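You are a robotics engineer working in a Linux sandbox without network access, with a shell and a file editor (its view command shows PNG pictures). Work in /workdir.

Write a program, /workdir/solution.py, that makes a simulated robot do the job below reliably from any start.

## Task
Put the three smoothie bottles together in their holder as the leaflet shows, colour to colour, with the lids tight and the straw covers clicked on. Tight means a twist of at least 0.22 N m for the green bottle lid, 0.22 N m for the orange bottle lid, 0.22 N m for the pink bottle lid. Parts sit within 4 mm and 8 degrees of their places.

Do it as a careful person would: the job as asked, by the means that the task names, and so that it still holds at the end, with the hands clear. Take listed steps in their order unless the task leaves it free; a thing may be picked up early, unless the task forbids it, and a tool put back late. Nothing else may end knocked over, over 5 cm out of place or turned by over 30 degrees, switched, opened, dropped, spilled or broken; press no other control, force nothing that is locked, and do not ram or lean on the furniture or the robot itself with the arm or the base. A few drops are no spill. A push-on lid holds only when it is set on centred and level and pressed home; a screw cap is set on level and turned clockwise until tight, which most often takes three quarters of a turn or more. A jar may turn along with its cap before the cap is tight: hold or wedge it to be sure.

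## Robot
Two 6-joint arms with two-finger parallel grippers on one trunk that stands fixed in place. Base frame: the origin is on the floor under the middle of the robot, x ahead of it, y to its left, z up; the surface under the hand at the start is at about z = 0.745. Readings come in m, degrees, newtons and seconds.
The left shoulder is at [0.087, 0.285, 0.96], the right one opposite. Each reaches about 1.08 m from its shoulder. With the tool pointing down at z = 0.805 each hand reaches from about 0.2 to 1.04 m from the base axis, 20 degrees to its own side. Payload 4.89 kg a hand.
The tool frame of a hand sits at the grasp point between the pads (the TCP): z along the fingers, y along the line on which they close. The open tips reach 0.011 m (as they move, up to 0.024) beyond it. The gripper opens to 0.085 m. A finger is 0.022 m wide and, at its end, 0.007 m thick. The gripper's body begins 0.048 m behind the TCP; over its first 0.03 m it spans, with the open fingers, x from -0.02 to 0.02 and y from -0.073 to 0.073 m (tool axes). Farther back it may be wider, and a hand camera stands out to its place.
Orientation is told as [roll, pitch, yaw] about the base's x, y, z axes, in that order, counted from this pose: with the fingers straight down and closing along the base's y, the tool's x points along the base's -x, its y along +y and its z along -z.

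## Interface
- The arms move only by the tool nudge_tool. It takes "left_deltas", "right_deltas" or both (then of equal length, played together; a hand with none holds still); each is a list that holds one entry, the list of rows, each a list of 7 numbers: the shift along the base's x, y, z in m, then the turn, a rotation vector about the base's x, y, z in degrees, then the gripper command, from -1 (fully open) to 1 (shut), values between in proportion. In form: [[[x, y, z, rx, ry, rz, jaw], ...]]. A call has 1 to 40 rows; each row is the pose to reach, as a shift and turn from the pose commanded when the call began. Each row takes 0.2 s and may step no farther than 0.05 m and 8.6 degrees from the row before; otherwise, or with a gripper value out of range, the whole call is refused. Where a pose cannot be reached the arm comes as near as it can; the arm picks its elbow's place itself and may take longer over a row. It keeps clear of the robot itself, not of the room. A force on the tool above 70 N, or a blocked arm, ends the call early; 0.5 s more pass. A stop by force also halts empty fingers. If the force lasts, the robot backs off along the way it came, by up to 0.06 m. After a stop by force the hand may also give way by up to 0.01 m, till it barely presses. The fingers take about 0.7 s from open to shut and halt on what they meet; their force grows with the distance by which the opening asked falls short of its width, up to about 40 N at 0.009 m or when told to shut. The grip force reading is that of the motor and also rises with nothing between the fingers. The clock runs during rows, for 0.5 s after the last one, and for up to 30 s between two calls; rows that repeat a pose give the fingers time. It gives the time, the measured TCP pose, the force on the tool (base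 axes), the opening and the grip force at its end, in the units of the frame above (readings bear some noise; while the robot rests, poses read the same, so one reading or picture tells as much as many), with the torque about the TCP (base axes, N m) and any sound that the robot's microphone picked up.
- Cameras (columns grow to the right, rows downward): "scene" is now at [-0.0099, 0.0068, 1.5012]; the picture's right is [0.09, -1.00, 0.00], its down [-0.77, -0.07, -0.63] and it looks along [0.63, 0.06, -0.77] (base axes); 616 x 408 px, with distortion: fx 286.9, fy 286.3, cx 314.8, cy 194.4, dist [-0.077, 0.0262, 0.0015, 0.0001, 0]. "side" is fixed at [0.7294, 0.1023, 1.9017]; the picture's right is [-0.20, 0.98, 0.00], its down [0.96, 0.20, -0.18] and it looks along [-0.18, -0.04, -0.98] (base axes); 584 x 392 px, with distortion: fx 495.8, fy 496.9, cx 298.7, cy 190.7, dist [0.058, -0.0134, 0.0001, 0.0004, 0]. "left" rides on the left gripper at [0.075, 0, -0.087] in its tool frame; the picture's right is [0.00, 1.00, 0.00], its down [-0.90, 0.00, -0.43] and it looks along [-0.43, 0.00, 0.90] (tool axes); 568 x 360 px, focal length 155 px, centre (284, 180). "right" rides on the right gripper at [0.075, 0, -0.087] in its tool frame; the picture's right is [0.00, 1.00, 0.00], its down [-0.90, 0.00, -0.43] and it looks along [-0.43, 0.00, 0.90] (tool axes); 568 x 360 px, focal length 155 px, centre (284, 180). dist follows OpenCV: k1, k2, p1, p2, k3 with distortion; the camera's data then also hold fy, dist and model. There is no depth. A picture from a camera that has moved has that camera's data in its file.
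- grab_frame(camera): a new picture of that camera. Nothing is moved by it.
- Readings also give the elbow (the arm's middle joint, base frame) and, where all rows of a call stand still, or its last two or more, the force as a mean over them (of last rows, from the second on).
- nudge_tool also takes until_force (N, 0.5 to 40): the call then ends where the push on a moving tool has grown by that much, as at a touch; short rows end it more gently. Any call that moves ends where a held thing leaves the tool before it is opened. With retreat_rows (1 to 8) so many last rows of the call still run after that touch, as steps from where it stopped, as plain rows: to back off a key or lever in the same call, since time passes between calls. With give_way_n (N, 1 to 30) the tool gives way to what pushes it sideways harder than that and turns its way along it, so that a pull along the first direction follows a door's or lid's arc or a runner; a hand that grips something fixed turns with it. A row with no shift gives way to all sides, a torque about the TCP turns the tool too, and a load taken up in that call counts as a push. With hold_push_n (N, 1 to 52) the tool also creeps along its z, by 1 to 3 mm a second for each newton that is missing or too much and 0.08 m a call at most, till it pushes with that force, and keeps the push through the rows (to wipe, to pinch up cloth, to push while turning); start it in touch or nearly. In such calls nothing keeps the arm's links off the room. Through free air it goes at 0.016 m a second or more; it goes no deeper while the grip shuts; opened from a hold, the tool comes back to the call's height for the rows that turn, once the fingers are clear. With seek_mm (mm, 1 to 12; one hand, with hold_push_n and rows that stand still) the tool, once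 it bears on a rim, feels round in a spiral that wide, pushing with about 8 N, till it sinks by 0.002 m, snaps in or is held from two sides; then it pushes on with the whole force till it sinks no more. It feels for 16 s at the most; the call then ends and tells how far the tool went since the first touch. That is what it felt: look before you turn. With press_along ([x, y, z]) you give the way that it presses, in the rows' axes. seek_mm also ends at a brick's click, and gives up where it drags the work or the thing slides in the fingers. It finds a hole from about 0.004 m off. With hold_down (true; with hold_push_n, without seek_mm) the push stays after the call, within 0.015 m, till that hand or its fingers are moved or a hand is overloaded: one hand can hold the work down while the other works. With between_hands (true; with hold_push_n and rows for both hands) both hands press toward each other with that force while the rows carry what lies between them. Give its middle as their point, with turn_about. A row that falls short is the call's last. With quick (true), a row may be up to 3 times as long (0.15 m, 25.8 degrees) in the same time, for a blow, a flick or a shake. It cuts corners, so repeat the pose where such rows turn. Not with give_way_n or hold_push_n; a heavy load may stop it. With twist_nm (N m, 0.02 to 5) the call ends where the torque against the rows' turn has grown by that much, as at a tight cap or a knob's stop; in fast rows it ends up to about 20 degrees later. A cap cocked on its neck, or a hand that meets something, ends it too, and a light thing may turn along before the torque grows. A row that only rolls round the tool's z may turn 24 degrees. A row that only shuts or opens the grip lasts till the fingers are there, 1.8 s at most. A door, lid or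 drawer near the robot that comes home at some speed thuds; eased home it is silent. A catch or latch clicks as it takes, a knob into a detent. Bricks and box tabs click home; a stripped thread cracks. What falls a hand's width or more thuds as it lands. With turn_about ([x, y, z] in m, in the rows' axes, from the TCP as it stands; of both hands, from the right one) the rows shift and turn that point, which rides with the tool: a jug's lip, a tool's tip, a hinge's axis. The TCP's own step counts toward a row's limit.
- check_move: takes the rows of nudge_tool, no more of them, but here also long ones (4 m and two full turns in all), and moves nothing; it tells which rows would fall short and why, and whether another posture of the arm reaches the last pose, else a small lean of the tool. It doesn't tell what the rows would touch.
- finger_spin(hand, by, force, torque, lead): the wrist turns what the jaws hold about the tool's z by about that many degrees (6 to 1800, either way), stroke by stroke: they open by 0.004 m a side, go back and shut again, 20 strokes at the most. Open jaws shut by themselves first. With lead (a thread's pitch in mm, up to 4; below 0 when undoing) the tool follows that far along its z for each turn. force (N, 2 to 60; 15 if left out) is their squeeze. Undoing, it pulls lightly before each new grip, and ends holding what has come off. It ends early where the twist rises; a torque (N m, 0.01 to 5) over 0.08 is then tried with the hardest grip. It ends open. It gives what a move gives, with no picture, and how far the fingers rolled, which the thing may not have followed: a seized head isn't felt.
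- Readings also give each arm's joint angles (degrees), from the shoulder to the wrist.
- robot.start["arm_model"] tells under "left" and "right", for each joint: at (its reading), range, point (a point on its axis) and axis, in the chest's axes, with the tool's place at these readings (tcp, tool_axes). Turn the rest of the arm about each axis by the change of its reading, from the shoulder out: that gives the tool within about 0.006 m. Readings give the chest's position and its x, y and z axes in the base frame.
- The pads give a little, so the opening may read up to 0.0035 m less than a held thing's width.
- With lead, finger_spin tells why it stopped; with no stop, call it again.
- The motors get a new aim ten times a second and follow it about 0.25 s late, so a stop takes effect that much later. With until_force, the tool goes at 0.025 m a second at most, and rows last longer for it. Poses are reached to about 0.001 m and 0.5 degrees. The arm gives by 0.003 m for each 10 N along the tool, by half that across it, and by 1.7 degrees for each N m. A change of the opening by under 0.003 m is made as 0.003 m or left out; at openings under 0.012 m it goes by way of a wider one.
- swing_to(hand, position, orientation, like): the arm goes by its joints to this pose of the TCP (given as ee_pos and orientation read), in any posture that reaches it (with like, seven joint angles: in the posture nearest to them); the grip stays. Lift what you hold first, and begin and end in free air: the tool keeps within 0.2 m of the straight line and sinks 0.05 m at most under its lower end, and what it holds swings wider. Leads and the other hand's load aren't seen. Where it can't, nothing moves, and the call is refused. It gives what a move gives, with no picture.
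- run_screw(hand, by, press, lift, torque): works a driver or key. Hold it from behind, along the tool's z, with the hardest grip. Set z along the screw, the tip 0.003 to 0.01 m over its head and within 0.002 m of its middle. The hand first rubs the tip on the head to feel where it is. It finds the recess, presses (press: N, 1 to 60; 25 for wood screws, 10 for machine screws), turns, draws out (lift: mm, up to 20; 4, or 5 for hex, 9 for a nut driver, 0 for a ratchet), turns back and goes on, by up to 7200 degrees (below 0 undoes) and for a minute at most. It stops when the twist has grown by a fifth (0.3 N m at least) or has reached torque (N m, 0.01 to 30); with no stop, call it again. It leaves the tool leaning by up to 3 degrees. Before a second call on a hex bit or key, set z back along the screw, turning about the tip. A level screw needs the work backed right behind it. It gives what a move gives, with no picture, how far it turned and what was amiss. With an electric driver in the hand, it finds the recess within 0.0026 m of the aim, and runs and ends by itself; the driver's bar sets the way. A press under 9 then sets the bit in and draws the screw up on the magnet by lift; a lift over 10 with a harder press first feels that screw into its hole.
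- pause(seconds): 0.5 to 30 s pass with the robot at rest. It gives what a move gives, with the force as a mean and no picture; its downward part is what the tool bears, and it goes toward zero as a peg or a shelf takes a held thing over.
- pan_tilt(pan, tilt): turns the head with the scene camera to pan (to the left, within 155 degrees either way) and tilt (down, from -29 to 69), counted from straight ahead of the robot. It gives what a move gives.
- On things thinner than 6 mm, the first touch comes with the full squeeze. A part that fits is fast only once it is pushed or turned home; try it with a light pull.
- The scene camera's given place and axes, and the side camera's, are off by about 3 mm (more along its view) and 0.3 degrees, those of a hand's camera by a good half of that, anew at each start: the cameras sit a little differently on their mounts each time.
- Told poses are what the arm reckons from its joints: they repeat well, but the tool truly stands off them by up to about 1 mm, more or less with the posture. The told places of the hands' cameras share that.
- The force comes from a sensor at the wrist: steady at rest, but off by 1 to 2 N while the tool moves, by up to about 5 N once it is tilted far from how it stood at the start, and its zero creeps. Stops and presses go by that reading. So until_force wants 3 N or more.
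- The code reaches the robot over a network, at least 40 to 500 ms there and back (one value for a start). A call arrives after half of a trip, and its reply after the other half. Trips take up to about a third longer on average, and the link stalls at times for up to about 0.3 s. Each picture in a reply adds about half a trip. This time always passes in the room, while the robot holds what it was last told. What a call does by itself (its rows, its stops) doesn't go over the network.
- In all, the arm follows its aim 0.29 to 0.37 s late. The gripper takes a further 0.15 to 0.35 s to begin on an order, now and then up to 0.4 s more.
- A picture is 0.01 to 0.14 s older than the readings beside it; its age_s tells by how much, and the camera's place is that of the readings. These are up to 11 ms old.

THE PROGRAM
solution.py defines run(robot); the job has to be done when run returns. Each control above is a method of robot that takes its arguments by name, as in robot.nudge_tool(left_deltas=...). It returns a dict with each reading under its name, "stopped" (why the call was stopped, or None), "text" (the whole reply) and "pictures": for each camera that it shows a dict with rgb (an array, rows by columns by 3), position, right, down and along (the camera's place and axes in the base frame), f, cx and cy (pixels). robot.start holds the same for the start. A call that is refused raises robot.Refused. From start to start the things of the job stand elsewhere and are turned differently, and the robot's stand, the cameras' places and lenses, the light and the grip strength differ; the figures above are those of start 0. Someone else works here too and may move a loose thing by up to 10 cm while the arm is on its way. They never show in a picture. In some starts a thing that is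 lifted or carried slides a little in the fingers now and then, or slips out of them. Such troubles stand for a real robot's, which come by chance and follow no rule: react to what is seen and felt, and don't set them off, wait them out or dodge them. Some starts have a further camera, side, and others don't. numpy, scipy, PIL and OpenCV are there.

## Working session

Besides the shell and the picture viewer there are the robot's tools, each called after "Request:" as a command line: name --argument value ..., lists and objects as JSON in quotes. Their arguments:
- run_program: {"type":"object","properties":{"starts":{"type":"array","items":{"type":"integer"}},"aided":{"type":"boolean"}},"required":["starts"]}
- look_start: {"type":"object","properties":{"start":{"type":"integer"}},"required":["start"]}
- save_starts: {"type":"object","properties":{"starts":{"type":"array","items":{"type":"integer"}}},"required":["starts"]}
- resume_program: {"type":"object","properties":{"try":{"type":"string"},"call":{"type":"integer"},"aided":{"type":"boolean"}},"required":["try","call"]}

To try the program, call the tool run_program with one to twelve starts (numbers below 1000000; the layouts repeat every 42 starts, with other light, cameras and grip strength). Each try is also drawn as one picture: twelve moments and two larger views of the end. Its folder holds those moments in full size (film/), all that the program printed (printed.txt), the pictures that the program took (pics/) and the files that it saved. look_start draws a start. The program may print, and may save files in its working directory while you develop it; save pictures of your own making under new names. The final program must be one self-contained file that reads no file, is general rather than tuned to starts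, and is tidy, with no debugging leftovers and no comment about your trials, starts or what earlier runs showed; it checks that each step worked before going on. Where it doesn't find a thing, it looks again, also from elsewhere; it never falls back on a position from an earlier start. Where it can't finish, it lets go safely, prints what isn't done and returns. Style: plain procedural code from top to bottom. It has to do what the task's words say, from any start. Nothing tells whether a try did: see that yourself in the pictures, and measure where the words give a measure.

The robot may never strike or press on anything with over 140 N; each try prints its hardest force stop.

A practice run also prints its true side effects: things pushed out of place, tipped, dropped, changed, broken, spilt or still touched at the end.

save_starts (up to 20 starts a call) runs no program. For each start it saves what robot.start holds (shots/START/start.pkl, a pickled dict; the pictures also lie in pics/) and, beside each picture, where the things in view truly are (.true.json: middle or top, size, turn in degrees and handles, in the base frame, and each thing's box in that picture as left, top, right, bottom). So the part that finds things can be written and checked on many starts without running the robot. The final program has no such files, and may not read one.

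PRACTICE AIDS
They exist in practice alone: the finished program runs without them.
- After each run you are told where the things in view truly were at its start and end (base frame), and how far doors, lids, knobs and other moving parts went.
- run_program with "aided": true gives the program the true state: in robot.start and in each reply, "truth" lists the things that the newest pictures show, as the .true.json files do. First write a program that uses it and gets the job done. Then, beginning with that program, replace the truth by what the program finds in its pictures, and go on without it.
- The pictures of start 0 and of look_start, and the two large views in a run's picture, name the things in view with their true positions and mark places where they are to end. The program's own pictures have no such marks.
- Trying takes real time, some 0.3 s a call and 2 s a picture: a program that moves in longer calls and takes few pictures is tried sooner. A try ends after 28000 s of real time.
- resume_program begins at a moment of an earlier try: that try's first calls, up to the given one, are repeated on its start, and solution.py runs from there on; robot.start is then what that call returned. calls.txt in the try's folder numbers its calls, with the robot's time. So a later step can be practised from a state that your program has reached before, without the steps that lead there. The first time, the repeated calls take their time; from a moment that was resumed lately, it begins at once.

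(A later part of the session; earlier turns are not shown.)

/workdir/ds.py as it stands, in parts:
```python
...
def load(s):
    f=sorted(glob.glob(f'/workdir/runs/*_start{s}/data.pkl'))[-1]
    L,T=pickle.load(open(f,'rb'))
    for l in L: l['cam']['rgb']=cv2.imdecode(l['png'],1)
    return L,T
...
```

Request:
run_program --starts '[69,70,71,72,74,75,77,78,79,80,81,53]' --aided true

```text
start 69: the program ran to its end; ended at 1377 s after 663 calls; force stops 0; side effects: none; picture: runs/018_start69/film.png
truly, at the start (base frame, m): green smoothie bottle middle [0.601, 0.037, 0.819], turned -89.0 degrees; strainer insert middle [0.696, 0.221, 0.764], turned 77.0 degrees; steel straw middle [0.606, -0.025, 0.841], turned -90.0 degrees; orange smoothie bottle middle [0.494, 0.165, 0.819], turned 17.0 degrees; strainer insert middle [0.633, 0.151, 0.772], turned 8.0 degrees; steel straw middle [0.606, -0.08, 0.841], turned -90.0 degrees; pink smoothie bottle middle [0.427, 0.295, 0.819], turned 172.0 degrees; strainer insert middle [0.554, 0.284, 0.772], turned -161.0 degrees; steel straw middle [0.606, -0.135, 0.841], turned -90.0 degrees; green bottle lid middle [0.554, -0.389, 0.775], turned 98.0 degrees; green straw cover middle [0.534, -0.486, 0.759], turned -67.0 degrees; orange bottle lid middle [0.33, -0.073, 0.77], turned -151.0 degrees; orange straw cover middle [0.655, -0.235, 0.77], turned 166.0 degrees; pink bottle lid middle [0.5, -0.296, 0.775], turned -46.0 degrees; pink straw cover middle [0.697, -0.371, 0.759], turned 41.0 degrees; bottle holder middle [0.461, -0.08, 0.784], turned -90.0 degrees
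truly, at the end (base frame, m): green smoothie bottle middle [0.464, 0.004, 0.824], turned 85.0 degrees; strainer insert middle [0.463, -0.165, 0.879], turned -63.0 degrees; steel straw middle [0.464, 0.004, 0.85], turned -46.0 degrees; orange smoothie bottle middle [0.464, -0.081, 0.824], turned -4.0 degrees; strainer insert middle [0.464, 0.004, 0.879], turned -49.0 degrees; steel straw middle [0.463, -0.08, 0.85], turned -135.0 degrees; pink smoothie bottle middle [0.463, -0.166, 0.824], turned 176.0 degrees; strainer insert middle [0.464, -0.08, 0.879], turned -123.0 degrees; steel straw middle [0.464, -0.166, 0.85], turned -45.0 degrees; green bottle lid middle [0.464, 0.004, 0.893], turned -152.0 degrees; green straw cover middle [0.464, 0.004, 0.921], turned 79.0 degrees; orange bottle lid middle [0.464, -0.081, 0.893], turned 29.0 degrees; orange straw cover middle [0.464, -0.081, 0.921], turned -147.0 degrees; pink bottle lid middle [0.463, -0.166, 0.893], turned 140.0 degrees; pink straw cover middle [0.463, -0.166, 0.921], turned -46.0 degrees
fitted 15 setbacks 2  cpu 74

start 70: the program ran to its end; ended at 1143 s after 609 calls; force stops 0; side effects: none; picture: runs/018_start70/film.png
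truly, at the start (base frame, m): green smoothie bottle middle [0.655, 0.145, 0.819], turned 145.0 degrees; strainer insert middle [0.518, 0.421, 0.76], turned -154.0 degrees; steel straw middle [0.706, 0.075, 0.841], turned -90.0 degrees; orange smoothie bottle middle [0.572, 0.264, 0.819], turned -52.0 degrees; strainer insert middle [0.603, 0.392, 0.772], turned 63.0 degrees; steel straw middle [0.706, 0.02, 0.841], turned -90.0 degrees; pink smoothie bottle middle [0.738, 0.283, 0.819], turned 152.0 degrees; strainer insert middle [0.703, 0.377, 0.772], turned -82.0 degrees; steel straw middle [0.706, -0.035, 0.841], turned -90.0 degrees; green bottle lid middle [0.599, -0.354, 0.775], turned -118.0 degrees; green straw cover middle [0.693, -0.341, 0.771], turned 125.0 degrees; orange bottle lid middle [0.428, -0.144, 0.77], turned 0.0 degrees; orange straw cover middle [0.713, -0.09, 0.771], turned 145.0 degrees; pink bottle lid middle [0.449, -0.04, 0.775], turned 107.0 degrees; pink straw cover middle [0.732, -0.16, 0.771], turned -15.0 degrees; bottle holder middle [0.561, 0.02, 0.784], turned -90.0 degrees
truly, at the end (base frame, m): green smoothie bottle middle [0.565, 0.107, 0.824], turned 174.0 degrees; strainer insert middle [0.561, -0.064, 0.879], turned 147.0 degrees; steel straw middle [0.565, 0.107, 0.85], turned -47.0 degrees; orange smoothie bottle middle [0.563, 0.022, 0.824], turned -96.0 degrees; strainer insert middle [0.566, 0.107, 0.879], turned 8.0 degrees; steel straw middle [0.563, 0.022, 0.85], turned -136.0 degrees; pink smoothie bottle middle [0.561, -0.064, 0.824], turned 177.0 degrees; strainer insert middle [0.563, 0.021, 0.879], turned -41.0 degrees; steel straw middle [0.56, -0.063, 0.85], turned -48.0 degrees; green bottle lid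 middle [0.565, 0.107, 0.893], turned -20.0 degrees; green straw cover middle [0.565, 0.107, 0.921], turned -138.0 degrees; orange bottle lid middle [0.563, 0.022, 0.893], turned -176.0 degrees; orange straw cover middle [0.563, 0.022, 0.921], turned -74.0 degrees; pink bottle lid middle [0.561, -0.064, 0.893], turned -177.0 degrees; pink straw cover middle [0.561, -0.064, 0.921], turned -135.0 degrees
fitted 15 setbacks 0  cpu 69

start 71: the program ran to its end; ended at 1152 s after 637 calls; force stops 0; side effects: none; picture: runs/018_start71/film.png
truly, at the start (base frame, m): green smoothie bottle middle [0.588, 0.136, 0.819], turned -66.0 degrees; strainer insert middle [0.277, 0.286, 0.76], turned -44.0 degrees; steel straw middle [0.556, 0.075, 0.841], turned -90.0 degrees; orange smoothie bottle middle [0.476, 0.467, 0.772], turned 158.0 degrees; strainer insert middle [0.522, 0.431, 0.76], turned -81.0 degrees; steel straw middle [0.556, 0.02, 0.841], turned -90.0 degrees; pink smoothie bottle middle [0.558, 0.31, 0.819], turned 165.0 degrees; strainer insert middle [0.46, 0.256, 0.772], turned 8.0 degrees; steel straw middle [0.556, -0.035, 0.841], turned -90.0 degrees; green bottle lid middle [0.575, -0.377, 0.77], turned -148.0 degrees; green straw cover middle [0.372, -0.287, 0.77], turned 146.0 degrees; orange bottle lid middle [0.297, -0.193, 0.775], turned -83.0 degrees; orange straw cover middle [0.543, -0.093, 0.771], turned -42.0 degrees; pink bottle lid middle [0.465, -0.189, 0.775], turned 77.0 degrees; pink straw cover middle [0.614, -0.224, 0.77], turned -106.0 degrees; cork board middle [0.456, 0.02, 0.773], turned -90.0 degrees
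truly, at the end (base frame, m): green smoothie bottle middle [0.415, 0.107, 0.824], turned -5.0 degrees; strainer insert middle [0.413, 0.022, 0.879], turned -122.0 degrees; steel straw middle [0.413, 0.107, 0.85], turned -47.0 degrees; orange smoothie bottle middle [0.413, 0.022, 0.824], turned 174.0 degrees; strainer insert middle [0.41, -0.063, 0.879], turned -31.0 degrees; steel straw middle [0.413, 0.022, 0.85], turned -136.0 degrees; pink smoothie bottle middle [0.41, -0.063, 0.824], turned 175.0 degrees; strainer insert middle [0.415, 0.107, 0.879], turned -47.0 degrees; steel straw middle [0.411, -0.062, 0.85], turned -46.0 degrees; green bottle lid middle [0.415, 0.107, 0.893], turned 60.0 degrees; green straw cover middle [0.415, 0.107, 0.921], turned -23.0 degrees; orange bottle lid middle [0.413, 0.022, 0.893], turned -144.0 degrees; orange straw cover middle [0.413, 0.022, 0.921], turned -140.0 degrees; pink bottle lid middle [0.41, -0.063, 0.893], turned -97.0 degrees; pink straw cover middle [0.41, -0.063, 0.921], turned 108.0 degrees; green towel middle [0.711, -0.518, 0.766], its own corners [[0.751, -0.607, 0.746], [0.676, -0.605, 0.749], [0.621, -0.576, 0.748], [0.749, -0.442, 0.747]], 21% lying open
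fitted 15 setbacks 1  cpu 72

start 72: the program ran to its end; ended at 1096 s after 596 calls; force stops 0; side effects: none; picture: runs/018_start72/film.png
truly, at the start (base frame, m): green smoothie bottle middle [0.715, 0.199, 0.819], turned -140.0 degrees; strainer insert middle [0.5, 0.294, 0.772], turned -3.0 degrees; steel straw middle [0.706, 0.125, 0.841], turned -90.0 degrees; orange smoothie bottle middle [0.587, 0.406, 0.819], turned -174.0 degrees; strainer insert middle [0.455, 0.375, 0.772], turned 125.0 degrees; steel straw middle [0.706, 0.07, 0.841], turned -90.0 degrees; pink smoothie bottle middle [0.658, 0.436, 0.819], turned 2.0 degrees; strainer insert middle [0.712, 0.308, 0.772], turned 24.0 degrees; steel straw middle [0.706, 0.015, 0.841], turned -90.0 degrees; green bottle lid middle [0.645, -0.255, 0.775], turned -5.0 degrees; green straw cover middle [0.53, -0.342, 0.759], turned -156.0 degrees; orange bottle lid middle [0.428, -0.15, 0.77], turned 66.0 degrees; orange straw cover middle [0.695, -0.044, 0.771], turned 99.0 degrees; pink bottle lid middle [0.452, 0.101, 0.775], turned -86.0 degrees; pink straw cover middle [0.678, -0.15, 0.771], turned 144.0 degrees; bottle holder middle [0.561, 0.07, 0.784], turned -90.0 degrees
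truly, at the end (base frame, m): green smoothie bottle middle [0.566, 0.155, 0.824], turned -96.0 degrees; strainer insert middle [0.565, 0.155, 0.879], turned 50.0 degrees; steel straw middle [0.566, 0.155, 0.85], turned -46.0 degrees; orange smoothie bottle middle [0.565, 0.07, 0.824], turned 85.0 degrees; strainer insert middle [0.563, -0.015, 0.879], turned 168.0 degrees; steel straw middle [0.565, 0.07, 0.85], turned -135.0 degrees; pink smoothie bottle middle [0.563, -0.015, 0.824], turned -96.0 degrees; strainer insert middle [0.565, 0.07, 0.879], turned -26.0 degrees; steel straw middle [0.563, -0.015, 0.85], turned -45.0 degrees; green bottle lid middle [0.566, 0.155, 0.893], turned 108.0 degrees; green straw cover middle [0.566, 0.155, 0.921], turned -13.0 degrees; orange bottle lid middle [0.565, 0.07, 0.893], turned -44.0 degrees; orange straw cover middle [0.565, 0.07, 0.921], turned -140.0 degrees; pink bottle lid middle [0.563, -0.015, 0.893], turned 54.0 degrees; pink straw cover middle [0.563, -0.015, 0.921], turned -89.0 degrees
fitted 15 setbacks 0  cpu 67

start 74: the program ran to its end; ended at 1433 s after 837 calls; force stops 0; side effects: none; picture: runs/018_start74/film.png
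truly, at the start (base frame, m): green smoothie bottle middle [0.672, 0.142, 0.819], turned 124.0 degrees; strainer insert middle [0.562, 0.399, 0.772], turned -174.0 degrees; steel straw middle [0.656, 0.075, 0.841], turned -90.0 degrees; orange smoothie bottle middle [0.704, 0.355, 0.819], turned 180.0 degrees; strainer insert middle [0.375, 0.307, 0.76], turned 173.0 degrees; steel straw middle [0.656, 0.02, 0.841], turned -90.0 degrees; pink smoothie bottle middle [0.608, 0.311, 0.819], turned -61.0 degrees; strainer insert middle [0.412, 0.376, 0.772], turned 40.0 degrees; steel straw middle [0.656, -0.035, 0.841], turned -90.0 degrees; green bottle lid middle [0.568, -0.284, 0.775], turned -98.0 degrees; green straw cover middle [0.523, -0.387, 0.758], turned 169.0 degrees; orange bottle lid middle [0.377, -0.173, 0.77], turned 33.0 degrees; orange straw cover middle [0.685, -0.085, 0.77], turned -46.0 degrees; pink bottle lid middle [0.577, -0.198, 0.775], turned 134.0 degrees; pink straw cover middle [0.713, -0.266, 0.77], turned -47.0 degrees; bottle holder middle [0.511, 0.02, 0.784], turned -90.0 degrees
truly, at the end (base frame, m): green smoothie bottle middle [0.518, 0.104, 0.824], turned 173.0 degrees; strainer insert middle [0.509, -0.067, 0.879], turned 133.0 degrees; steel straw middle [0.518, 0.104, 0.85], turned -34.0 degrees; orange smoothie bottle middle [0.514, 0.019, 0.824], turned 173.0 degrees; strainer insert middle [0.518, 0.104, 0.879], turned 123.0 degrees; steel straw middle [0.515, 0.019, 0.85], turned -140.0 degrees; pink smoothie bottle middle [0.509, -0.066, 0.824], turned -7.0 degrees; strainer insert middle [0.513, 0.019, 0.879], turned 84.0 degrees; steel straw middle [0.51, -0.067, 0.85], turned -35.0 degrees; green bottle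 lid middle [0.518, 0.104, 0.893], turned 14.0 degrees; green straw cover middle [0.518, 0.104, 0.921], turned -93.0 degrees; orange bottle lid middle [0.514, 0.019, 0.893], turned -151.0 degrees; orange straw cover middle [0.514, 0.019, 0.921], turned -115.0 degrees; pink bottle lid middle [0.509, -0.066, 0.893], turned -141.0 degrees; pink straw cover middle [1.074, -0.42, 0.759], turned 156.0 degrees
Not done: the cover at the pink pocket.
fitted 14 setbacks 11  cpu 86

start 75: the program ran to its end; ended at 1416 s after 740 calls; force stops 0; side effects: none; picture: runs/018_start75/film.png
truly, at the start (base frame, m): green smoothie bottle middle [0.653, -0.046, 0.819], turned -88.0 degrees; strainer insert middle [0.587, 0.345, 0.772], turned 66.0 degrees; steel straw middle [0.706, 0.025, 0.841], turned -90.0 degrees; orange smoothie bottle middle [0.681, 0.218, 0.819], turned 122.0 degrees; strainer insert middle [0.415, 0.282, 0.764], turned 75.0 degrees; steel straw middle [0.706, -0.03, 0.841], turned -90.0 degrees; pink smoothie bottle middle [0.663, 0.419, 0.772], turned -160.0 degrees; strainer insert middle [0.509, 0.301, 0.772], turned 5.0 degrees; steel straw middle [0.706, -0.085, 0.841], turned -90.0 degrees; green bottle lid middle [0.491, -0.431, 0.769], turned -172.0 degrees; green straw cover middle [0.483, -0.306, 0.771], turned 94.0 degrees; orange bottle lid middle [0.424, -0.098, 0.769], turned -62.0 degrees; orange straw cover middle [0.672, -0.172, 0.771], turned 73.0 degrees; pink bottle lid middle [0.649, -0.264, 0.775], turned 80.0 degrees; pink straw cover middle [0.757, -0.209, 0.77], turned -105.0 degrees; bottle holder middle [0.561, -0.03, 0.784], turned -90.0 degrees
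truly, at the end (base frame, m): green smoothie bottle middle [0.565, 0.054, 0.824], turned -6.0 degrees; strainer insert middle [0.561, -0.116, 0.879], turned 9.0 degrees; steel straw middle [0.565, 0.054, 0.85], turned -47.0 degrees; orange smoothie bottle middle [0.563, -0.031, 0.824], turned 86.0 degrees; strainer insert middle [0.563, -0.03, 0.879], turned -126.0 degrees; steel straw middle [0.564, -0.03, 0.85], turned 45.0 degrees; pink smoothie bottle middle [0.562, -0.116, 0.824], turned -4.0 degrees; strainer insert middle [0.565, 0.054, 0.879], turned -48.0 degrees; steel straw middle [0.561, -0.116, 0.85], turned 119.0 degrees; green bottle lid middle [0.565, 0.054, 0.893], turned 166.0 degrees; green straw cover middle [0.565, 0.054, 0.921], turned -134.0 degrees; orange bottle lid middle [0.563, -0.031, 0.893], turned 16.0 degrees; orange straw cover middle [0.563, -0.031, 0.921], turned -50.0 degrees; pink bottle lid middle [0.562, -0.116, 0.893], turned -99.0 degrees; pink straw cover middle [0.562, -0.116, 0.921], turned -62.0 degrees
fitted 15 setbacks 0  cpu 79

start 77: the program ran to its end; ended at 1311 s after 700 calls; force stops 0; side effects: none; picture: runs/018_start77/film.png
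truly, at the start (base frame, m): green smoothie bottle middle [0.606, 0.225, 0.819], turned -85.0 degrees; strainer insert middle [0.328, 0.362, 0.765], turned -143.0 degrees; steel straw middle [0.606, 0.125, 0.841], turned -90.0 degrees; orange smoothie bottle middle [0.57, 0.542, 0.772], turned 3.0 degrees; strainer insert middle [0.49, 0.312, 0.772], turned -64.0 degrees; steel straw middle [0.606, 0.07, 0.841], turned -90.0 degrees; pink smoothie bottle middle [0.747, 0.377, 0.772], turned -94.0 degrees; strainer insert middle [0.404, 0.424, 0.772], turned 33.0 degrees; steel straw middle [0.606, 0.015, 0.841], turned -90.0 degrees; green bottle lid middle [0.443, -0.343, 0.763], turned 162.0 degrees; green straw cover middle [0.616, -0.273, 0.77], turned 3.0 degrees; orange bottle lid middle [0.327, 0.153, 0.77], turned -37.0 degrees; orange straw cover middle [0.383, 0.067, 0.77], turned -69.0 degrees; pink bottle lid middle [0.691, -0.266, 0.769], turned 70.0 degrees; pink straw cover middle [0.641, -0.126, 0.77], turned -35.0 degrees; bottle leaflet middle [0.797, 0.038, 0.878], turned -91.0 degrees
truly, at the end (base frame, m): green smoothie bottle middle [0.465, 0.154, 0.824], turned -6.0 degrees; strainer insert middle [0.463, 0.069, 0.879], turned 102.0 degrees; steel straw middle [0.465, 0.154, 0.85], turned -46.0 degrees; orange smoothie bottle middle [0.463, 0.069, 0.824], turned 174.0 degrees; strainer insert middle [0.466, 0.154, 0.879], turned -23.0 degrees; steel straw middle [0.463, 0.069, 0.85], turned -136.0 degrees; pink smoothie bottle middle [0.46, -0.016, 0.824], turned -5.0 degrees; strainer insert middle [0.46, -0.016, 0.879], turned -23.0 degrees; steel straw middle [0.461, -0.016, 0.85], turned -43.0 degrees; green bottle lid middle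 [0.465, 0.154, 0.893], turned -106.0 degrees; green straw cover middle [0.465, 0.154, 0.921], turned 15.0 degrees; orange bottle lid middle [0.463, 0.069, 0.893], turned -79.0 degrees; orange straw cover middle [0.463, 0.069, 0.921], turned -17.0 degrees; pink bottle lid middle [0.46, -0.016, 0.893], turned 28.0 degrees; pink straw cover middle [0.46, -0.016, 0.921], turned -88.0 degrees
fitted 15 setbacks 0  cpu 70

start 78: the program ran to its end; ended at 1116 s after 633 calls; force stops 0; side effects: none; picture: runs/018_start78/film.png
truly, at the start (base frame, m): green smoothie bottle middle [0.678, 0.177, 0.819], turned -80.0 degrees; strainer insert middle [0.759, 0.41, 0.772], turned -138.0 degrees; steel straw middle [0.706, 0.125, 0.841], turned -90.0 degrees; orange smoothie bottle middle [0.551, 0.354, 0.819], turned 174.0 degrees; strainer insert middle [0.47, 0.37, 0.772], turned 36.0 degrees; steel straw middle [0.706, 0.07, 0.841], turned -90.0 degrees; pink smoothie bottle middle [0.6, 0.486, 0.807], turned 21.0 degrees; strainer insert middle [0.496, 0.446, 0.772], turned 165.0 degrees; steel straw middle [0.706, 0.015, 0.841], turned -90.0 degrees; green bottle lid middle [0.657, -0.339, 0.763], turned -136.0 degrees; green straw cover middle [0.571, -0.358, 0.759], turned -47.0 degrees; orange bottle lid middle [0.529, -0.14, 0.775], turned -52.0 degrees; orange straw cover middle [0.478, 0.085, 0.771], turned 41.0 degrees; pink bottle lid middle [0.45, -0.17, 0.775], turned -98.0 degrees; pink straw cover middle [0.748, -0.089, 0.771], turned 121.0 degrees; bottle holder middle [0.561, 0.07, 0.784], turned -90.0 degrees
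truly, at the end (base frame, m): green smoothie bottle middle [0.564, 0.155, 0.824], turned -5.0 degrees; strainer insert middle [0.561, -0.015, 0.879], turned 175.0 degrees; steel straw middle [0.564, 0.155, 0.85], turned -46.0 degrees; orange smoothie bottle middle [0.562, 0.071, 0.824], turned 85.0 degrees; strainer insert middle [0.563, 0.156, 0.879], turned -14.0 degrees; steel straw middle [0.564, 0.071, 0.85], turned -136.0 degrees; pink smoothie bottle middle [0.561, -0.015, 0.824], turned -6.0 degrees; strainer insert middle [0.562, 0.071, 0.879], turned -153.0 degrees; steel straw middle [0.562, -0.015, 0.85], turned -47.0 degrees; green bottle lid middle [0.564, 0.155, 0.893], turned -61.0 degrees; green straw cover middle [0.564, 0.155, 0.921], turned -124.0 degrees; orange bottle lid middle [0.562, 0.071, 0.893], turned 45.0 degrees; orange straw cover middle [0.562, 0.071, 0.921], turned -78.0 degrees; pink bottle lid middle [0.561, -0.015, 0.893], turned -1.0 degrees; pink straw cover middle [0.561, -0.015, 0.921], turned -26.0 degrees
fitted 15 setbacks 1  cpu 71

start 79: the program ran to its end; ended at 1189 s after 656 calls; force stops 0; side effects: none; picture: runs/018_start79/film.png
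truly, at the start (base frame, m): green smoothie bottle middle [0.703, 0.096, 0.819], turned 4.0 degrees; strainer insert middle [0.547, 0.367, 0.765], turned 125.0 degrees; steel straw middle [0.706, 0.025, 0.841], turned -90.0 degrees; orange smoothie bottle middle [0.737, 0.319, 0.819], turned 141.0 degrees; strainer insert middle [0.475, 0.383, 0.764], turned 179.0 degrees; steel straw middle [0.706, -0.03, 0.841], turned -90.0 degrees; pink smoothie bottle middle [0.618, 0.346, 0.819], turned 81.0 degrees; strainer insert middle [0.507, 0.202, 0.772], turned -141.0 degrees; steel straw middle [0.706, -0.085, 0.841], turned -90.0 degrees; green bottle lid middle [0.75, -0.377, 0.775], turned -173.0 degrees; green straw cover middle [0.703, -0.299, 0.77], turned 52.0 degrees; orange bottle lid middle [0.447, -0.253, 0.775], turned -23.0 degrees; orange straw cover middle [0.652, -0.013, 0.77], turned -147.0 degrees; pink bottle lid middle [0.607, -0.234, 0.775], turned 98.0 degrees; pink straw cover middle [0.751, -0.23, 0.77], turned 136.0 degrees; bottle holder middle [0.561, -0.03, 0.784], turned -90.0 degrees
truly, at the end (base frame, m): green smoothie bottle middle [0.563, 0.054, 0.824], turned -6.0 degrees; strainer insert middle [0.561, -0.032, 0.879], turned 167.0 degrees; steel straw middle [0.563, 0.053, 0.85], turned -137.0 degrees; orange smoothie bottle middle [0.561, -0.031, 0.824], turned 85.0 degrees; strainer insert middle [0.559, -0.117, 0.879], turned 41.0 degrees; steel straw middle [0.562, -0.031, 0.85], turned -31.0 degrees; pink smoothie bottle middle [0.559, -0.116, 0.824], turned 85.0 degrees; strainer insert middle [0.563, 0.054, 0.879], turned 160.0 degrees; steel straw middle [0.558, -0.116, 0.85], turned -137.0 degrees; green bottle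 lid middle [0.563, 0.054, 0.893], turned 22.0 degrees; green straw cover middle [0.563, 0.054, 0.921], turned -138.0 degrees; orange bottle lid middle [0.561, -0.031, 0.893], turned 68.0 degrees; orange straw cover middle [0.561, -0.031, 0.921], turned -77.0 degrees; pink bottle lid middle [0.559, -0.116, 0.893], turned 158.0 degrees; pink straw cover middle [0.559, -0.116, 0.921], turned -102.0 degrees
fitted 15 setbacks 2  cpu 71

start 80: the program ran to its end; ended at 1497 s after 642 calls; force stops 0; side effects: none; picture: runs/018_start80/film.png
truly, at the start (base frame, m): green smoothie bottle middle [0.545, 0.169, 0.819], turned -3.0 degrees; strainer insert middle [0.615, 0.471, 0.76], turned 134.0 degrees; steel straw middle [0.606, 0.125, 0.841], turned -90.0 degrees; orange smoothie bottle middle [0.375, 0.343, 0.819], turned -81.0 degrees; strainer insert middle [0.661, 0.396, 0.772], turned 3.0 degrees; steel straw middle [0.606, 0.07, 0.841], turned -90.0 degrees; pink smoothie bottle middle [0.519, 0.293, 0.819], turned -142.0 degrees; strainer insert middle [0.489, 0.399, 0.772], turned 121.0 degrees; steel straw middle [0.606, 0.015, 0.841], turned -90.0 degrees; green bottle lid middle [0.481, -0.185, 0.775], turned 127.0 degrees; green straw cover middle [0.376, -0.287, 0.771], turned 99.0 degrees; orange bottle lid middle [0.326, 0.011, 0.77], turned 159.0 degrees; orange straw cover middle [0.66, 0.043, 0.77], turned 95.0 degrees; pink bottle lid middle [0.324, -0.096, 0.769], turned -83.0 degrees; pink straw cover middle [0.704, -0.21, 0.759], turned -19.0 degrees; bottle holder middle [0.461, 0.07, 0.784], turned -90.0 degrees
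truly, at the end (base frame, m): green smoothie bottle middle [0.464, 0.156, 0.824], turned 84.0 degrees; strainer insert middle [0.461, -0.013, 0.879], turned 76.0 degrees; steel straw middle [0.465, 0.156, 0.85], turned -47.0 degrees; orange smoothie bottle middle [0.463, 0.071, 0.824], turned -95.0 degrees; strainer insert middle [0.463, 0.072, 0.879], turned 52.0 degrees; steel straw middle [0.462, 0.071, 0.85], turned -46.0 degrees; pink smoothie bottle middle [0.461, -0.014, 0.824], turned -95.0 degrees; strainer insert middle [0.464, 0.156, 0.879], turned 68.0 degrees; steel straw middle [0.462, -0.014, 0.85], turned -136.0 degrees; green bottle lid middle [0.464, 0.156, 0.893], turned -110.0 degrees; green straw cover middle [0.464, 0.156, 0.921], turned -25.0 degrees; orange bottle lid middle [0.463, 0.071, 0.893], turned 48.0 degrees; orange straw cover middle [0.463, 0.071, 0.921], turned 117.0 degrees; pink bottle lid middle [0.461, -0.014, 0.893], turned 27.0 degrees; pink straw cover middle [0.461, -0.014, 0.921], turned -99.0 degrees
fitted 15 setbacks 0  cpu 67

start 81: the program ran to its end; ended at 1352 s after 722 calls; force stops 0; side effects: none; picture: runs/018_start81/film.png
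truly, at the start (base frame, m): green smoothie bottle middle [0.699, 0.083, 0.819], turned 114.0 degrees; strainer insert middle [0.804, 0.454, 0.772], turned -41.0 degrees; steel straw middle [0.756, 0.175, 0.841], turned -90.0 degrees; orange smoothie bottle middle [0.511, 0.405, 0.819], turned -170.0 degrees; strainer insert middle [0.849, 0.37, 0.765], turned -109.0 degrees; steel straw middle [0.756, 0.12, 0.841], turned -90.0 degrees; pink smoothie bottle middle [0.603, 0.437, 0.819], turned -56.0 degrees; strainer insert middle [0.633, 0.52, 0.76], turned 85.0 degrees; steel straw middle [0.756, 0.065, 0.841], turned -90.0 degrees; green bottle lid middle [0.631, -0.273, 0.771], turned 105.0 degrees; green straw cover middle [0.647, -0.201, 0.77], turned 72.0 degrees; orange bottle lid middle [0.57, -0.101, 0.775], turned 164.0 degrees; orange straw cover middle [0.802, 0.184, 0.77], turned -119.0 degrees; pink bottle lid middle [0.667, -0.081, 0.775], turned 93.0 degrees; pink straw cover middle [0.739, -0.075, 0.77], turned -88.0 degrees; bottle holder middle [0.611, 0.12, 0.784], turned -90.0 degrees
truly, at the end (base frame, m): green smoothie bottle middle [0.615, 0.207, 0.824], turned 84.0 degrees; strainer insert middle [0.614, 0.122, 0.879], turned 4.0 degrees; steel straw middle [0.695, 0.075, 0.761], turned -3.0 degrees; orange smoothie bottle middle [0.614, 0.122, 0.824], turned 174.0 degrees; strainer insert middle [0.616, 0.207, 0.879], turned 51.0 degrees; steel straw middle [0.614, 0.122, 0.85], turned -137.0 degrees; pink smoothie bottle middle [0.613, 0.037, 0.824], turned -95.0 degrees; strainer insert middle [0.613, 0.037, 0.879], turned 26.0 degrees; steel straw middle [0.614, 0.036, 0.85], turned -47.0 degrees; green bottle lid middle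 [0.615, 0.207, 0.893], turned 36.0 degrees; green straw cover middle [0.615, 0.207, 0.921], turned 15.0 degrees; orange bottle lid middle [0.614, 0.122, 0.893], turned -106.0 degrees; orange straw cover middle [0.614, 0.122, 0.921], turned 98.0 degrees; pink bottle lid middle [0.613, 0.037, 0.893], turned 99.0 degrees; pink straw cover middle [0.613, 0.037, 0.921], turned 24.0 degrees
fitted 15 setbacks 3  cpu 75

start 53: the program ran to its end; ended at 1134 s after 619 calls; force stops 0; side effects: none; picture: runs/018_start53/film.png
truly, at the start (base frame, m): green smoothie bottle middle [0.577, 0.083, 0.819], turned 153.0 degrees; strainer insert middle [0.498, 0.201, 0.772], turned -30.0 degrees; steel straw middle [0.606, 0.025, 0.841], turned -90.0 degrees; orange smoothie bottle middle [0.481, 0.329, 0.819], turned -114.0 degrees; strainer insert middle [0.325, 0.208, 0.76], turned -53.0 degrees; steel straw middle [0.606, -0.03, 0.841], turned -90.0 degrees; pink smoothie bottle middle [0.619, 0.19, 0.819], turned 143.0 degrees; strainer insert middle [0.358, 0.341, 0.772], turned 109.0 degrees; steel straw middle [0.606, -0.085, 0.841], turned -90.0 degrees; green bottle lid middle [0.457, -0.452, 0.763], turned -13.0 degrees; green straw cover middle [0.551, -0.367, 0.771], turned 109.0 degrees; orange bottle lid middle [0.326, -0.301, 0.77], turned 155.0 degrees; orange straw cover middle [0.53, -0.084, 0.771], turned 82.0 degrees; pink bottle lid middle [0.352, -0.099, 0.775], turned -79.0 degrees; pink straw cover middle [0.662, -0.27, 0.77], turned 121.0 degrees; bottle holder middle [0.461, -0.03, 0.784], turned -90.0 degrees
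truly, at the end (base frame, m): green smoothie bottle middle [0.465, 0.057, 0.824], turned 173.0 degrees; strainer insert middle [0.465, 0.057, 0.879], turned -88.0 degrees; steel straw middle [0.464, 0.056, 0.85], turned -33.0 degrees; orange smoothie bottle middle [0.462, -0.028, 0.824], turned 175.0 degrees; strainer insert middle [0.462, -0.028, 0.879], turned -13.0 degrees; steel straw middle [0.463, -0.028, 0.85], turned 43.0 degrees; pink smoothie bottle middle [0.458, -0.113, 0.824], turned 174.0 degrees; strainer insert middle [0.458, -0.114, 0.879], turned 68.0 degrees; steel straw middle [0.457, -0.113, 0.85], turned 134.0 degrees; green bottle lid middle [0.465, 0.057, 0.893], turned 94.0 degrees; green straw cover middle [0.465, 0.057, 0.921], turned -78.0 degrees; orange bottle lid middle [0.462, -0.028, 0.893], turned -114.0 degrees; orange straw cover middle [0.462, -0.028, 0.921], turned -75.0 degrees; pink bottle lid middle [0.458, -0.113, 0.893], turned 1.0 degrees; pink straw cover middle [0.458, -0.113, 0.921], turned -107.0 degrees
fitted 15 setbacks 0  cpu 65
```

```bash
cd /workdir; cat /tmp/a.txt | cut -c1-400; grep -h SETBACK runs/018_start*/log.txt | cut -c13- | sed 's/[-0-9.]\+/N/g' | sort | uniq -c | sort -rn | cut -c1-200; awk '/advance straw green/{f=1} f' runs/018_start81/log.txt | cut -c1-190 | head -70
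```

```text
Traceback (most recent call last):
  File "/workdir/t6.py", line 52, in <module>
    for kind in KINDS: make_room(kind); assemble(kind,trouble)
                                        ~~~~~~~~^^^^^^^^^^^^^^
  File "e_work", line 638, in assemble
  File "e_work", line 621, in attempt
  File "e_work", line 351, in put_away
AttributeError: 'types.SimpleNamespace' object has no attribute 'taken_from'
     10 SETBACK advance cover pink a cover is not to be found | None
      2 SETBACK advance straw green the straw does not sit in its place | None
      1 SETBACK advance straw green the left arm was stopped on its way | stopped in row N (left hand): the held thing left the tool; the commanded pose is now the measured one
      1 SETBACK advance strainer pink the left arm was stopped on its way | stopped in row N (left hand): the held thing left the tool; the commanded pose is now the measured one
      1 SETBACK advance lid orange the right arm was stopped on its way | stopped in row N (right hand): the held thing left the tool; the commanded pose is now the measured one
      1 SETBACK advance lid orange the lid has slid in the fingers | None
      1 SETBACK advance lid green the lid is not where it was | None
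      1 SETBACK advance cover pink the right arm was stopped on its way | stopped in row N (right hand): the held thing left the tool; the commanded pose is now the measured one
      1 SETBACK advance cover pink the cover is not where it was | None
      1 SETBACK advance cover orange the right arm was stopped on its way | stopped in row N (right hand): the held thing left the tool; the commanded pose is now the measured one
 401  752.8 > advance straw green
 410  772.0 studied straw None left 4 [0.7568 0.1752 0.841 ] 0 0.53 dz -1.0
 412  773.7 before grasp straw [-0.1  0.7  0. ] 0.63 lean 0 0.024
 415  779.7 gripped straw 0.0075 34.9 [-0.2, 0.2, 0.1]
 418  781.4   text ['heard: thud', 'stopped in row 8 (left hand): the held thing left the tool; the commanded pose is now the measured one']
 418  783.7 SETBACK advance straw green the left arm was stopped on its way | stopped in row 8 (left hand): the held thing left the tool; the commanded pose is now the measured one
 418  783.7 > advance straw green
 418  783.7 LOST straw [0.634 0.134 1.028]
 433  806.8 holder [2.3 0.4 0. ] -0.9 0.46
 442  825.5 holder [-0.3 -0.4  0. ] -0.5 0.48
 442  825.5 at seat straw end 4 [ 0.6 -1.9  0. ] 0.0 0.29
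 442  825.5 > advance straw orange
 450  839.1 studied straw None left 4 [0.7568 0.1198 0.841 ] 0 0.52 dz -1.4
 452  840.8 before grasp straw [0.8 0.3 0. ] 0.42 lean 0 0.024
 455  846.8 gripped straw 0.0075 35.5 [-0.7, 0.0, 0.5]
 459  851.6 holder [-0.2 -0.2  0. ] -0.9 0.5
 459  851.6 aim straw [0.6138 0.1212 0.8925] 0.63 [-0.7 -0.1  0. ] -0.4
 465  865.9 lowered straw (0, 0) True 2.7 [-0.3, 0.2, 0.3]
 469  870.3 at seat straw end 1 [-1.3 -2.3  0. ] 0.0 0.43
 469  870.3 > advance straw pink
 477  883.8 studied straw None left 4 [0.7569 0.065  0.841 ] 0 0.56 dz -1.3
 479  885.5 before grasp straw [-0.4  1.   0. ] 0.66 lean 0 0.024
 482  891.7 gripped straw 0.0075 35.1 [0.0, 0.7, 0.1]
 486  895.5 holder [ 0.  -0.7  0. ] -1.2 0.37
 486  895.5 aim straw [0.614  0.0365 0.8925] 0.65 [1.  0.3 0. ] -0.3
 492  910.3 lowered straw (0, 0) True 2.9 [-0.5, 0.9, 0.6]
 496  914.9 at seat straw end 1 [-1.3  3.1  0. ] 0.0 0.78
 496  914.9 > advance cover green
 505  935.0 studied cover green right 4 [ 0.6464 -0.1969  0.7707] 91 0.91 dz 0.8
 507  939.2 before grasp cover [ 0.2 -0.2  0. ] 0.97 lean 38 0.043
 510  945.4 gripped cover 0.0265 35.4 [0.3, -0.3, 1.0]
 514  954.8 set down -0.6
 517  959.8 > advance cover green
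 525  973.7 studied cover green right 4 [ 0.6552 -0.2009  0.779 ] 0 0.9 dz 1.0
 527  975.6 before grasp cover [-0.6  0.1  0. ] 0.96 lean 0 0.043
 530  982.6 gripped cover 0.0265 34.8 [0.4, 0.1, 0.4]
 534  988.4 in hand cover 0.4 0.3 0.98
 534  988.4 holder [-1.   1.9  0. ] -1.2 0.39
 534  988.4 aim cover [0.615  0.2072 0.8925] 0.77 [-1.1  1.7  0. ] -0.0
 537  995.2 lowered cover (0, 0) True 0.7 [0.1, 0.0, 0.7]
 538  995.2   text ['heard: snap']
 538  998.0 press 20 0 0.9205 [-1.6, 0.3, 19.8] [-0.14, 0.18, 0.0]
 542 1004.2 > advance cover orange
 551 1023.7 studied cover orange left 4 [0.8015 0.1806 0.7708] 88 0.71 dz -1.2
 553 1029.6 before grasp cover [-0.4  0.1  0. ] 0.67 lean 0 0.043
 556 1035.8 gripped cover 0.0265 34.9 [-0.2, 0.6, 0.1]
 560 1042.9 set down 0.4
 563 1047.5 > advance cover orange
 571 1061.8 studied cover orange left 4 [0.7753 0.3001 0.7706] 90 0.68 dz -1.5
 573 1064.5 before grasp cover [1.7 0.4 0. ] 0.67 lean 38 0.043
 576 1070.7 gripped cover 0.026 34.7 [-1.3, -0.6, -0.5]
 580 1082.3 set down -0.2
 583 1086.8 > advance cover orange
 591 1102.4 studied cover orange left 4 [0.774  0.2988 0.779 ] 0 0.78 dz -0.6
 593 1104.4 before grasp cover [ 1.5 -0.4  0. ] 0.87 lean 0 0.043
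 596 1110.8 gripped cover 0.026 34.4 [-0.2, 0.3, 0.4]
 600 1115.9 in hand cover 1.4 2.0 0.75
 600 1115.9 holder [ 1.3 -0.3  0. ] -0.9 0.38
 600 1115.9 aim cover [0.6138 0.1218 0.8925] 0.71 [ 0.6 -0.5  0. ] 0.2
 605 1126.1 lowered cover (0, 0) True 0.8 [-0.3, 0.8, 0.8]
 606 1126.1   text ['heard: snap']
 606 1128.8 press 20 0 0.9204 [-3.2, 2.1, 19.5] [0.0, 0.3, 0.0]
 610 1134.5 > advance cover pink
 619 1153.2 studied cover pink right 4 [ 0.7403 -0.0758  0.7708] 89 0.86 dz 0.8
 621 1157.2 before grasp cover [ 0.  -0.4  0. ] 0.93 lean 30 0.043
 624 1163.6 gripped cover 0.0265 34.7 [-0.8, -0.1, 0.0]
 627 1165.0   text ['stopped in row 9 (right hand): the held thing left the tool; the commanded pose is now the measured one']
 627 1167.5 SETBACK advance cover pink the right arm was stopped on its way | stopped in row 9 (right hand): the held thing left the tool; the commanded pose is now the measured one
 627 1167.5 > advance cover pink
 627 1167.5 LOST cover [ 0.747 -0.076  0.821]
```

```bash
cd /workdir && awk '/advance cover pink/{f=1} f' runs/018_start74/log.txt | cut -c1-190 | head -30; grep -h "in hand\|press\|aim" runs/018_start74/log.txt | head -0; python t32.py 2>&1 | tail -5; head -20 t32.py
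```

```text
 572 1013.5 > advance cover pink
 591 1043.1 holder [-0.4 -0.4  0. ] -3.0 0.33
 599 1058.2 holder [ 0.5 -0.6  0. ] -2.8 0.32
 599 1058.2 at seat cover 4 [  0.7  -0.3 -19.8] 1.2 0.18
 599 1058.2 SETBACK advance cover pink a cover is not to be found | None
 599 1058.2 > advance cover pink
 618 1088.0 holder [-0.6  0.5  0. ] -2.5 0.36
 626 1103.2 holder [ 0.6 -0.6  0. ] -2.8 0.32
 626 1103.2 at seat cover 4 [  1.   -0.  -19.4] 2.1 0.17
 626 1103.2 SETBACK advance cover pink a cover is not to be found | None
 626 1103.2 > advance cover pink
 644 1128.2 holder [-1.4  0.7  0. ] -2.7 0.32
 652 1144.3 holder [ 1.4 -0.5  0. ] -2.9 0.32
 652 1144.3 at seat cover 4 [  0.6  -0.9 -19.8] 2.7 0.17
 652 1144.3 SETBACK advance cover pink a cover is not to be found | None
 652 1144.3 > advance cover pink
 670 1167.8 holder [-0.4  0.1  0. ] -2.8 0.34
 678 1182.0 holder [ 0.5 -0.3  0. ] -2.9 0.33
 678 1182.0 at seat cover 4 [  0.8   0.2 -20. ] 1.2 0.17
 678 1182.0 SETBACK advance cover pink a cover is not to be found | None
 678 1182.0 > advance cover pink
 697 1212.3 holder [-0.7  0.5  0. ] -3.0 0.35
 705 1226.8 holder [ 0.7 -0.4  0. ] -2.8 0.33
 705 1226.8 at seat cover 4 [  0.8   0.3 -18.6] 3.0 0.17
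 705 1226.8 SETBACK advance cover pink a cover is not to be found | None
 705 1226.8 > advance cover pink
 723 1250.8 holder [-1.2  0.5  0. ] -2.8 0.34
 731 1266.9 holder [ 1.4 -0.5  0. ] -2.8 0.33
 731 1266.9 at seat cover 4 [  0.4  -0.5 -19.1] 2.1 0.17
 731 1266.9 SETBACK advance cover pink a cover is not to be found | None
import pickle,numpy as np,sys,types
for d in sys.argv[1:]:
    L,_=pickle.load(open(f'runs/{d}/views.pkl','rb')); out=[]; first={}
    for l in L:
        if l['tag'][-2]=='aim':
            T={t['name']:t for t in l['truth']}
            h=T.get('bottle holder'); g=T.get('green smoothie bottle'); p=T.get('pink smoothie bottle')
            s=l['load'].kind[:4]
            for n,t in (('H',h),('g',g),('p',p)):
                if t and (n=='H' or l['load'].kind!='bottle'):
                    first.setdefault(n,np.array(t['centre'])); s+=' %s%s'%(n,((np.array(t['centre'])-first[n])[:2]*1000).round().astype(int).tolist())
            out.append(s.replace(', ',','))
    print(d,' | '.join(out))
```

```bash
cd /workdir && grep -n -B9 -A8 "LOST" runs/018_start74/log.txt | cut -c1-190; grep -B8 -A8 "does not sit" runs/018_start*/log.txt | cut -c6-190 | head -60; grep -h "at seat straw" runs/01[578]*/log.txt | awk '{print $NF, $7}' | sort -n | head -12 | tr '\n' ';'
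```

```text
018_start74/log.txt- 378  683.5 before grasp straw [0.4 0.4 0. ] 0.71 lean 0 0.024
018_start74/log.txt- 381  689.0 gripped straw 0.0077 32.6 [0.6, -0.8, 0.7]
018_start74/log.txt- 385  693.1 holder [ 1.9 -0.4  0. ] -3.1 0.52
018_start74/log.txt- 385  693.1 aim straw [0.5176 0.1038 0.8925] 0.69 [ 3.9 -0.7  0. ] -1.2
018_start74/log.txt- 389  704.4 lowered straw (0, 0) True 2.4 [0.4, -0.3, 1.2]
018_start74/log.txt- 393  708.8 at seat straw end 1 [  1.8 -11.    0. ] 0.0 0.44
018_start74/log.txt- 401  721.8 holder [0.8 0.6 0. ] -3.0 0.38
018_start74/log.txt- 401  721.8 at seat straw end 4 [ 0.7 -3.8  0. ] 0.0 0.2
018_start74/log.txt: 401  721.8 SETBACK advance straw green the straw does not sit in its place | None
018_start74/log.txt- 401  721.8 > advance straw green
018_start74/log.txt- 409  733.6 studied straw None left 4 [0.519  0.1048 0.8494] 0 0.41 dz 0.0
018_start74/log.txt- 409  733.6 > advance straw orange
018_start74/log.txt- 417  746.2 studied straw None left 4 [0.6559 0.0208 0.841 ] 0 0.53 dz -1.0
018_start74/log.txt- 419  747.7 before grasp straw [ 0.4 -1.6  0. ] 0.44 lean 0 0.024
018_start74/log.txt- 422  753.4 gripped straw 0.0077 33.0 [0.3, -0.5, 0.7]
018_start74/log.txt- 426  757.3 holder [-0.3 -0.8  0. ] -2.9 0.45
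018_start74/log.txt- 426  757.3 aim straw [0.5118 0.0197 0.8925] 0.65 [-1.7 -0.   0. ] 0.1

018_start78/log.txt- 362  652.8 before grasp straw [ 0.3 -0.1  0. ] 0.74 lean 0 0.024
018_start78/log.txt- 365  658.2 gripped straw 0.0076 23.2 [0.1, -0.9, 0.3]
018_start78/log.txt- 369  661.8 holder [-0.2  0.8  0. ] -1.0 0.48
018_start78/log.txt- 369  661.8 aim straw [0.5628 0.1552 0.8925] 0.73 [1.1 0.4 0. ] -0.6
018_start78/log.txt- 373  673.0 lowered straw (0, 0) True 1.8 [0.1, -0.6, 0.6]
018_start78/log.txt- 377  677.5 at seat straw end 1 [ 4.5 -3.9  0. ] 0.0 0.25
018_start78/log.txt- 385  690.1 holder [0.3 0.1 0. ] -0.8 0.43
018_start78/log.txt- 385  690.1 at seat straw end 4 [-0.7 -4.1  0. ] 0.0 0.22
018_start78/log.txt: 385  690.1 SETBACK advance straw green the straw does not sit in its place | None
018_start78/log.txt- 385  690.1 > advance straw green
018_start78/log.txt- 393  701.9 studied straw None left 4 [0.5625 0.1539 0.8493] 0 0.42 dz 0.0
018_start78/log.txt- 393  701.9 > advance straw orange
018_start78/log.txt- 401  714.4 studied straw None left 4 [0.7056 0.0698 0.841 ] 0 0.62 dz -0.8
018_start78/log.txt- 403  715.9 before grasp straw [-0.5 -1.2  0. ] 0.55 lean 0 0.024
018_start78/log.txt- 406  721.3 gripped straw 0.0076 24.2 [0.7, -0.9, -0.3]
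018_start78/log.txt- 410  724.9 holder [ 0.4 -1.3  0. ] -0.4 0.5
018_start78/log.txt- 410  724.9 aim straw [0.56   0.0699 0.8925] 0.68 [-1.2 -0.8  0. ] 0.3
0.16 4;0.2 4;0.21 4;0.22 4;0.25 1;0.26 1;0.28 1;0.28 4;0.29 4;0.3 1;0.31 1;0.33 1;
```

View /workdir/runs/018_start74/film.png

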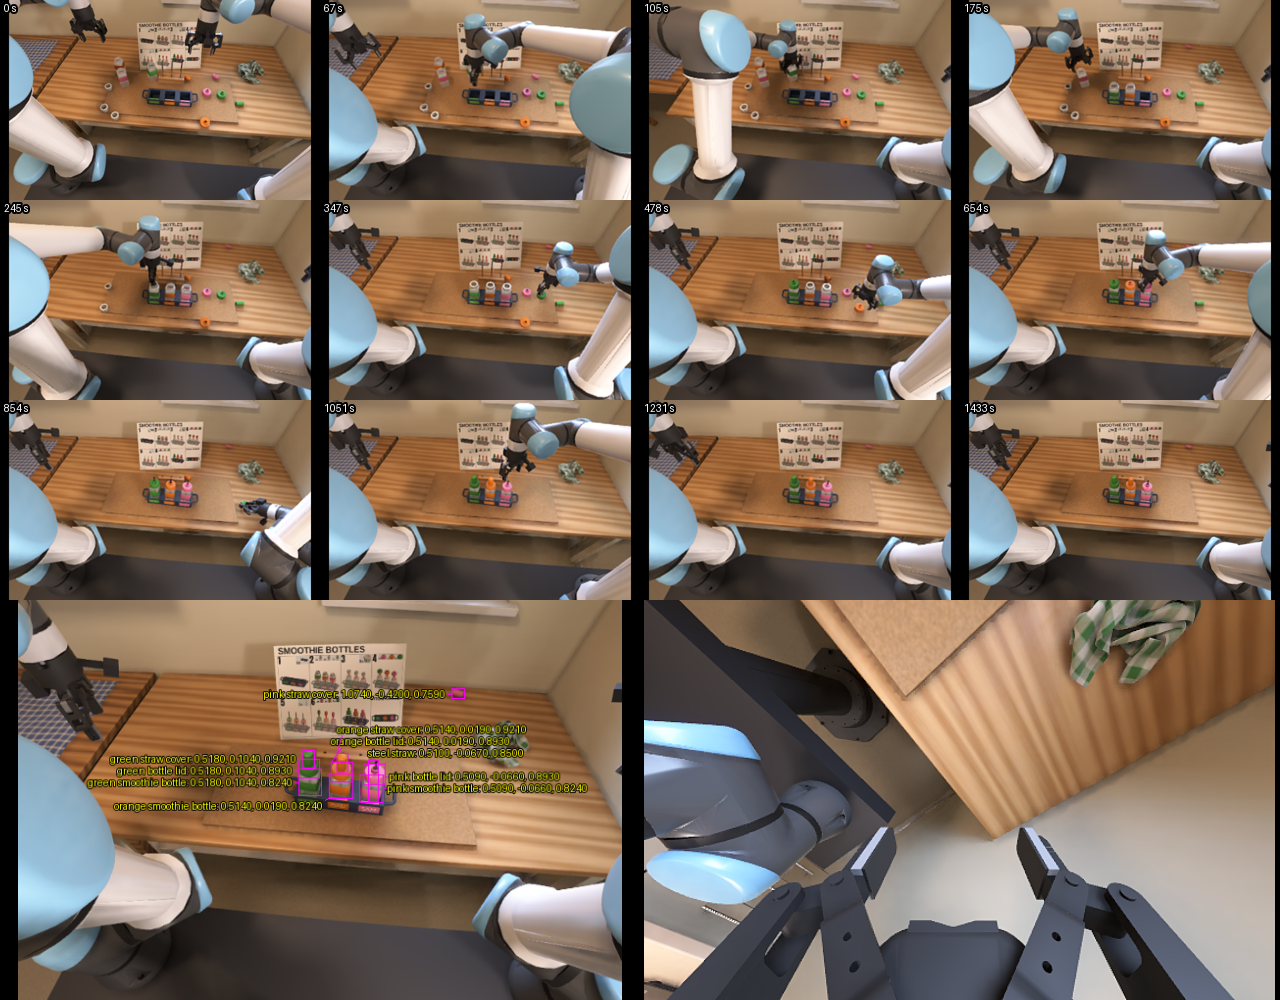

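```bash
cd /workdir && head -32 runs/018_start74/log.txt | cut -c1-150; python - <<'E'
import pickle,numpy as np
L,_=pickle.load(open('runs/018_start74/views.pkl','rb'))
last=None
for l in L:
    T={t['name']:t for t in l['truth']}
    c=T.get('pink straw cover')
    if c and (last is None or np.linalg.norm(np.array(c['centre'])-last)>.002):
        print(l['call'],l['tag'][-2],l['hand'],l['pose'][0].round(2),c['centre'],c['tilt'],c['yaw']); last=np.array(c['centre'])
E
grep -n "" runs/018_start74/calls.txt | sed -n 1,45p | cut -c1-100 | tail -22
```

```text
   0    0.0 > survey
  20   27.8 found strainer None [0.373 0.307 0.76 ] 0 0.63
  20   27.8 found cover pink [ 0.713 -0.268  0.77 ] 89 0.75
  20   27.8 found cover green [ 0.522 -0.391  0.76 ] 86 0.75
  20   27.8 found strainer None [0.411 0.377 0.772] 0 0.61
  20   27.8 found bottle pink [0.608 0.311 0.819] 0 0.39
  20   27.8 found strainer None [0.561 0.4   0.772] 0 0.58
  20   27.8 found bottle green [0.671 0.141 0.819] 0 0.39
  20   27.8 found bottle orange [0.705 0.354 0.819] 0 0.39
  20   27.8 found cover orange [ 0.685 -0.085  0.772] 93 0.65
  20   27.8 found lid green [ 0.567 -0.287  0.775] 0 0.76
  20   27.8 found lid pink [ 0.576 -0.2    0.775] 0 0.73
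  20   27.8 found lid orange [ 0.376 -0.175  0.771] 16 0.62
  20   27.8 > calibrate right
  22   61.2 holder [ 0.4 -1.   0. ] -0.5 0.59
  25   67.7 holder [ 3.4 -0.7  0. ] -0.5 0.6
  25   67.7 calibrated right [-0.1  1.8  0. ] [0.5109 0.0189 0.807 ]
  25   67.7 > calibrate left
  28   77.1 holder [-2.3  2.2  0. ] -0.1 0.55
  31   83.5 holder [ 0.1 -1.3  0. ] -0.4 0.62
  31   83.5 calibrated left [-0.6  0.  -0. ] [0.5102 0.0201 0.807 ]
  31   83.5 > advance bottle green
  39   98.0 studied bottle green left 4 [0.6714 0.1424 0.819 ] 0 0.49 dz 2.0
  41  100.2 before grasp bottle [ 0.3 -0.5  0. ] 0.54 lean 0 0.07
  44  106.8 gripped bottle 0.0539 32.1 [0.1, -0.1, 0.8]
  48  113.1 in hand bottle 0.4 0.4 0.46
  48  113.1 holder [-0.4  1.7  0. ] -0.1 0.36
  48  113.1 aim bottle [0.5097 0.1056 0.807 ] 0.79 [-1.3  1.4  0. ] -0.1
  50  114.6 in hand bottle 0.5 0.2 0.49
  54  122.8 lowered bottle (0, 0) True -0.1 [-0.1, 0.0, 0.9]
  58  127.0 at seat neck 1 [0.1 0.5 0. ] 0.0 0.58
  58  127.0 > advance bottle orange
3 look_from_above left [0.62 0.1  1.1 ] [0.713, -0.266, 0.77] 90 -47.0
45 take left [0.67 0.14 0.84] [0.907, -0.345, 0.759] 90 -24.0
48 aim left [0.51 0.03 0.93] [1.074, -0.42, 0.759] 90 156.0
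24:24 67.7 s nudge_tool
25:25 67.7 s grab_frame
26:26 71.9 s nudge_tool
27:27 77.1 s nudge_tool
28:28 77.1 s grab_frame
29:29 82.4 s nudge_tool
30:30 83.5 s nudge_tool
31:31 83.6 s grab_frame
32:32 86.8 s nudge_tool
33:33 86.9 s grab_frame
34:34 89.7 s nudge_tool
35:35 89.8 s grab_frame
36:36 94.5 s nudge_tool
37:37 94.5 s grab_frame
38:38 98.0 s nudge_tool
39:39 98.0 s grab_frame
40:40 100.2 s nudge_tool
41:41 100.3 s grab_frame
42:42 101.7 s nudge_tool
43:43 104.6 s nudge_tool
44:44 106.8 s nudge_tool
45:45 106.9 s grab_frame
```

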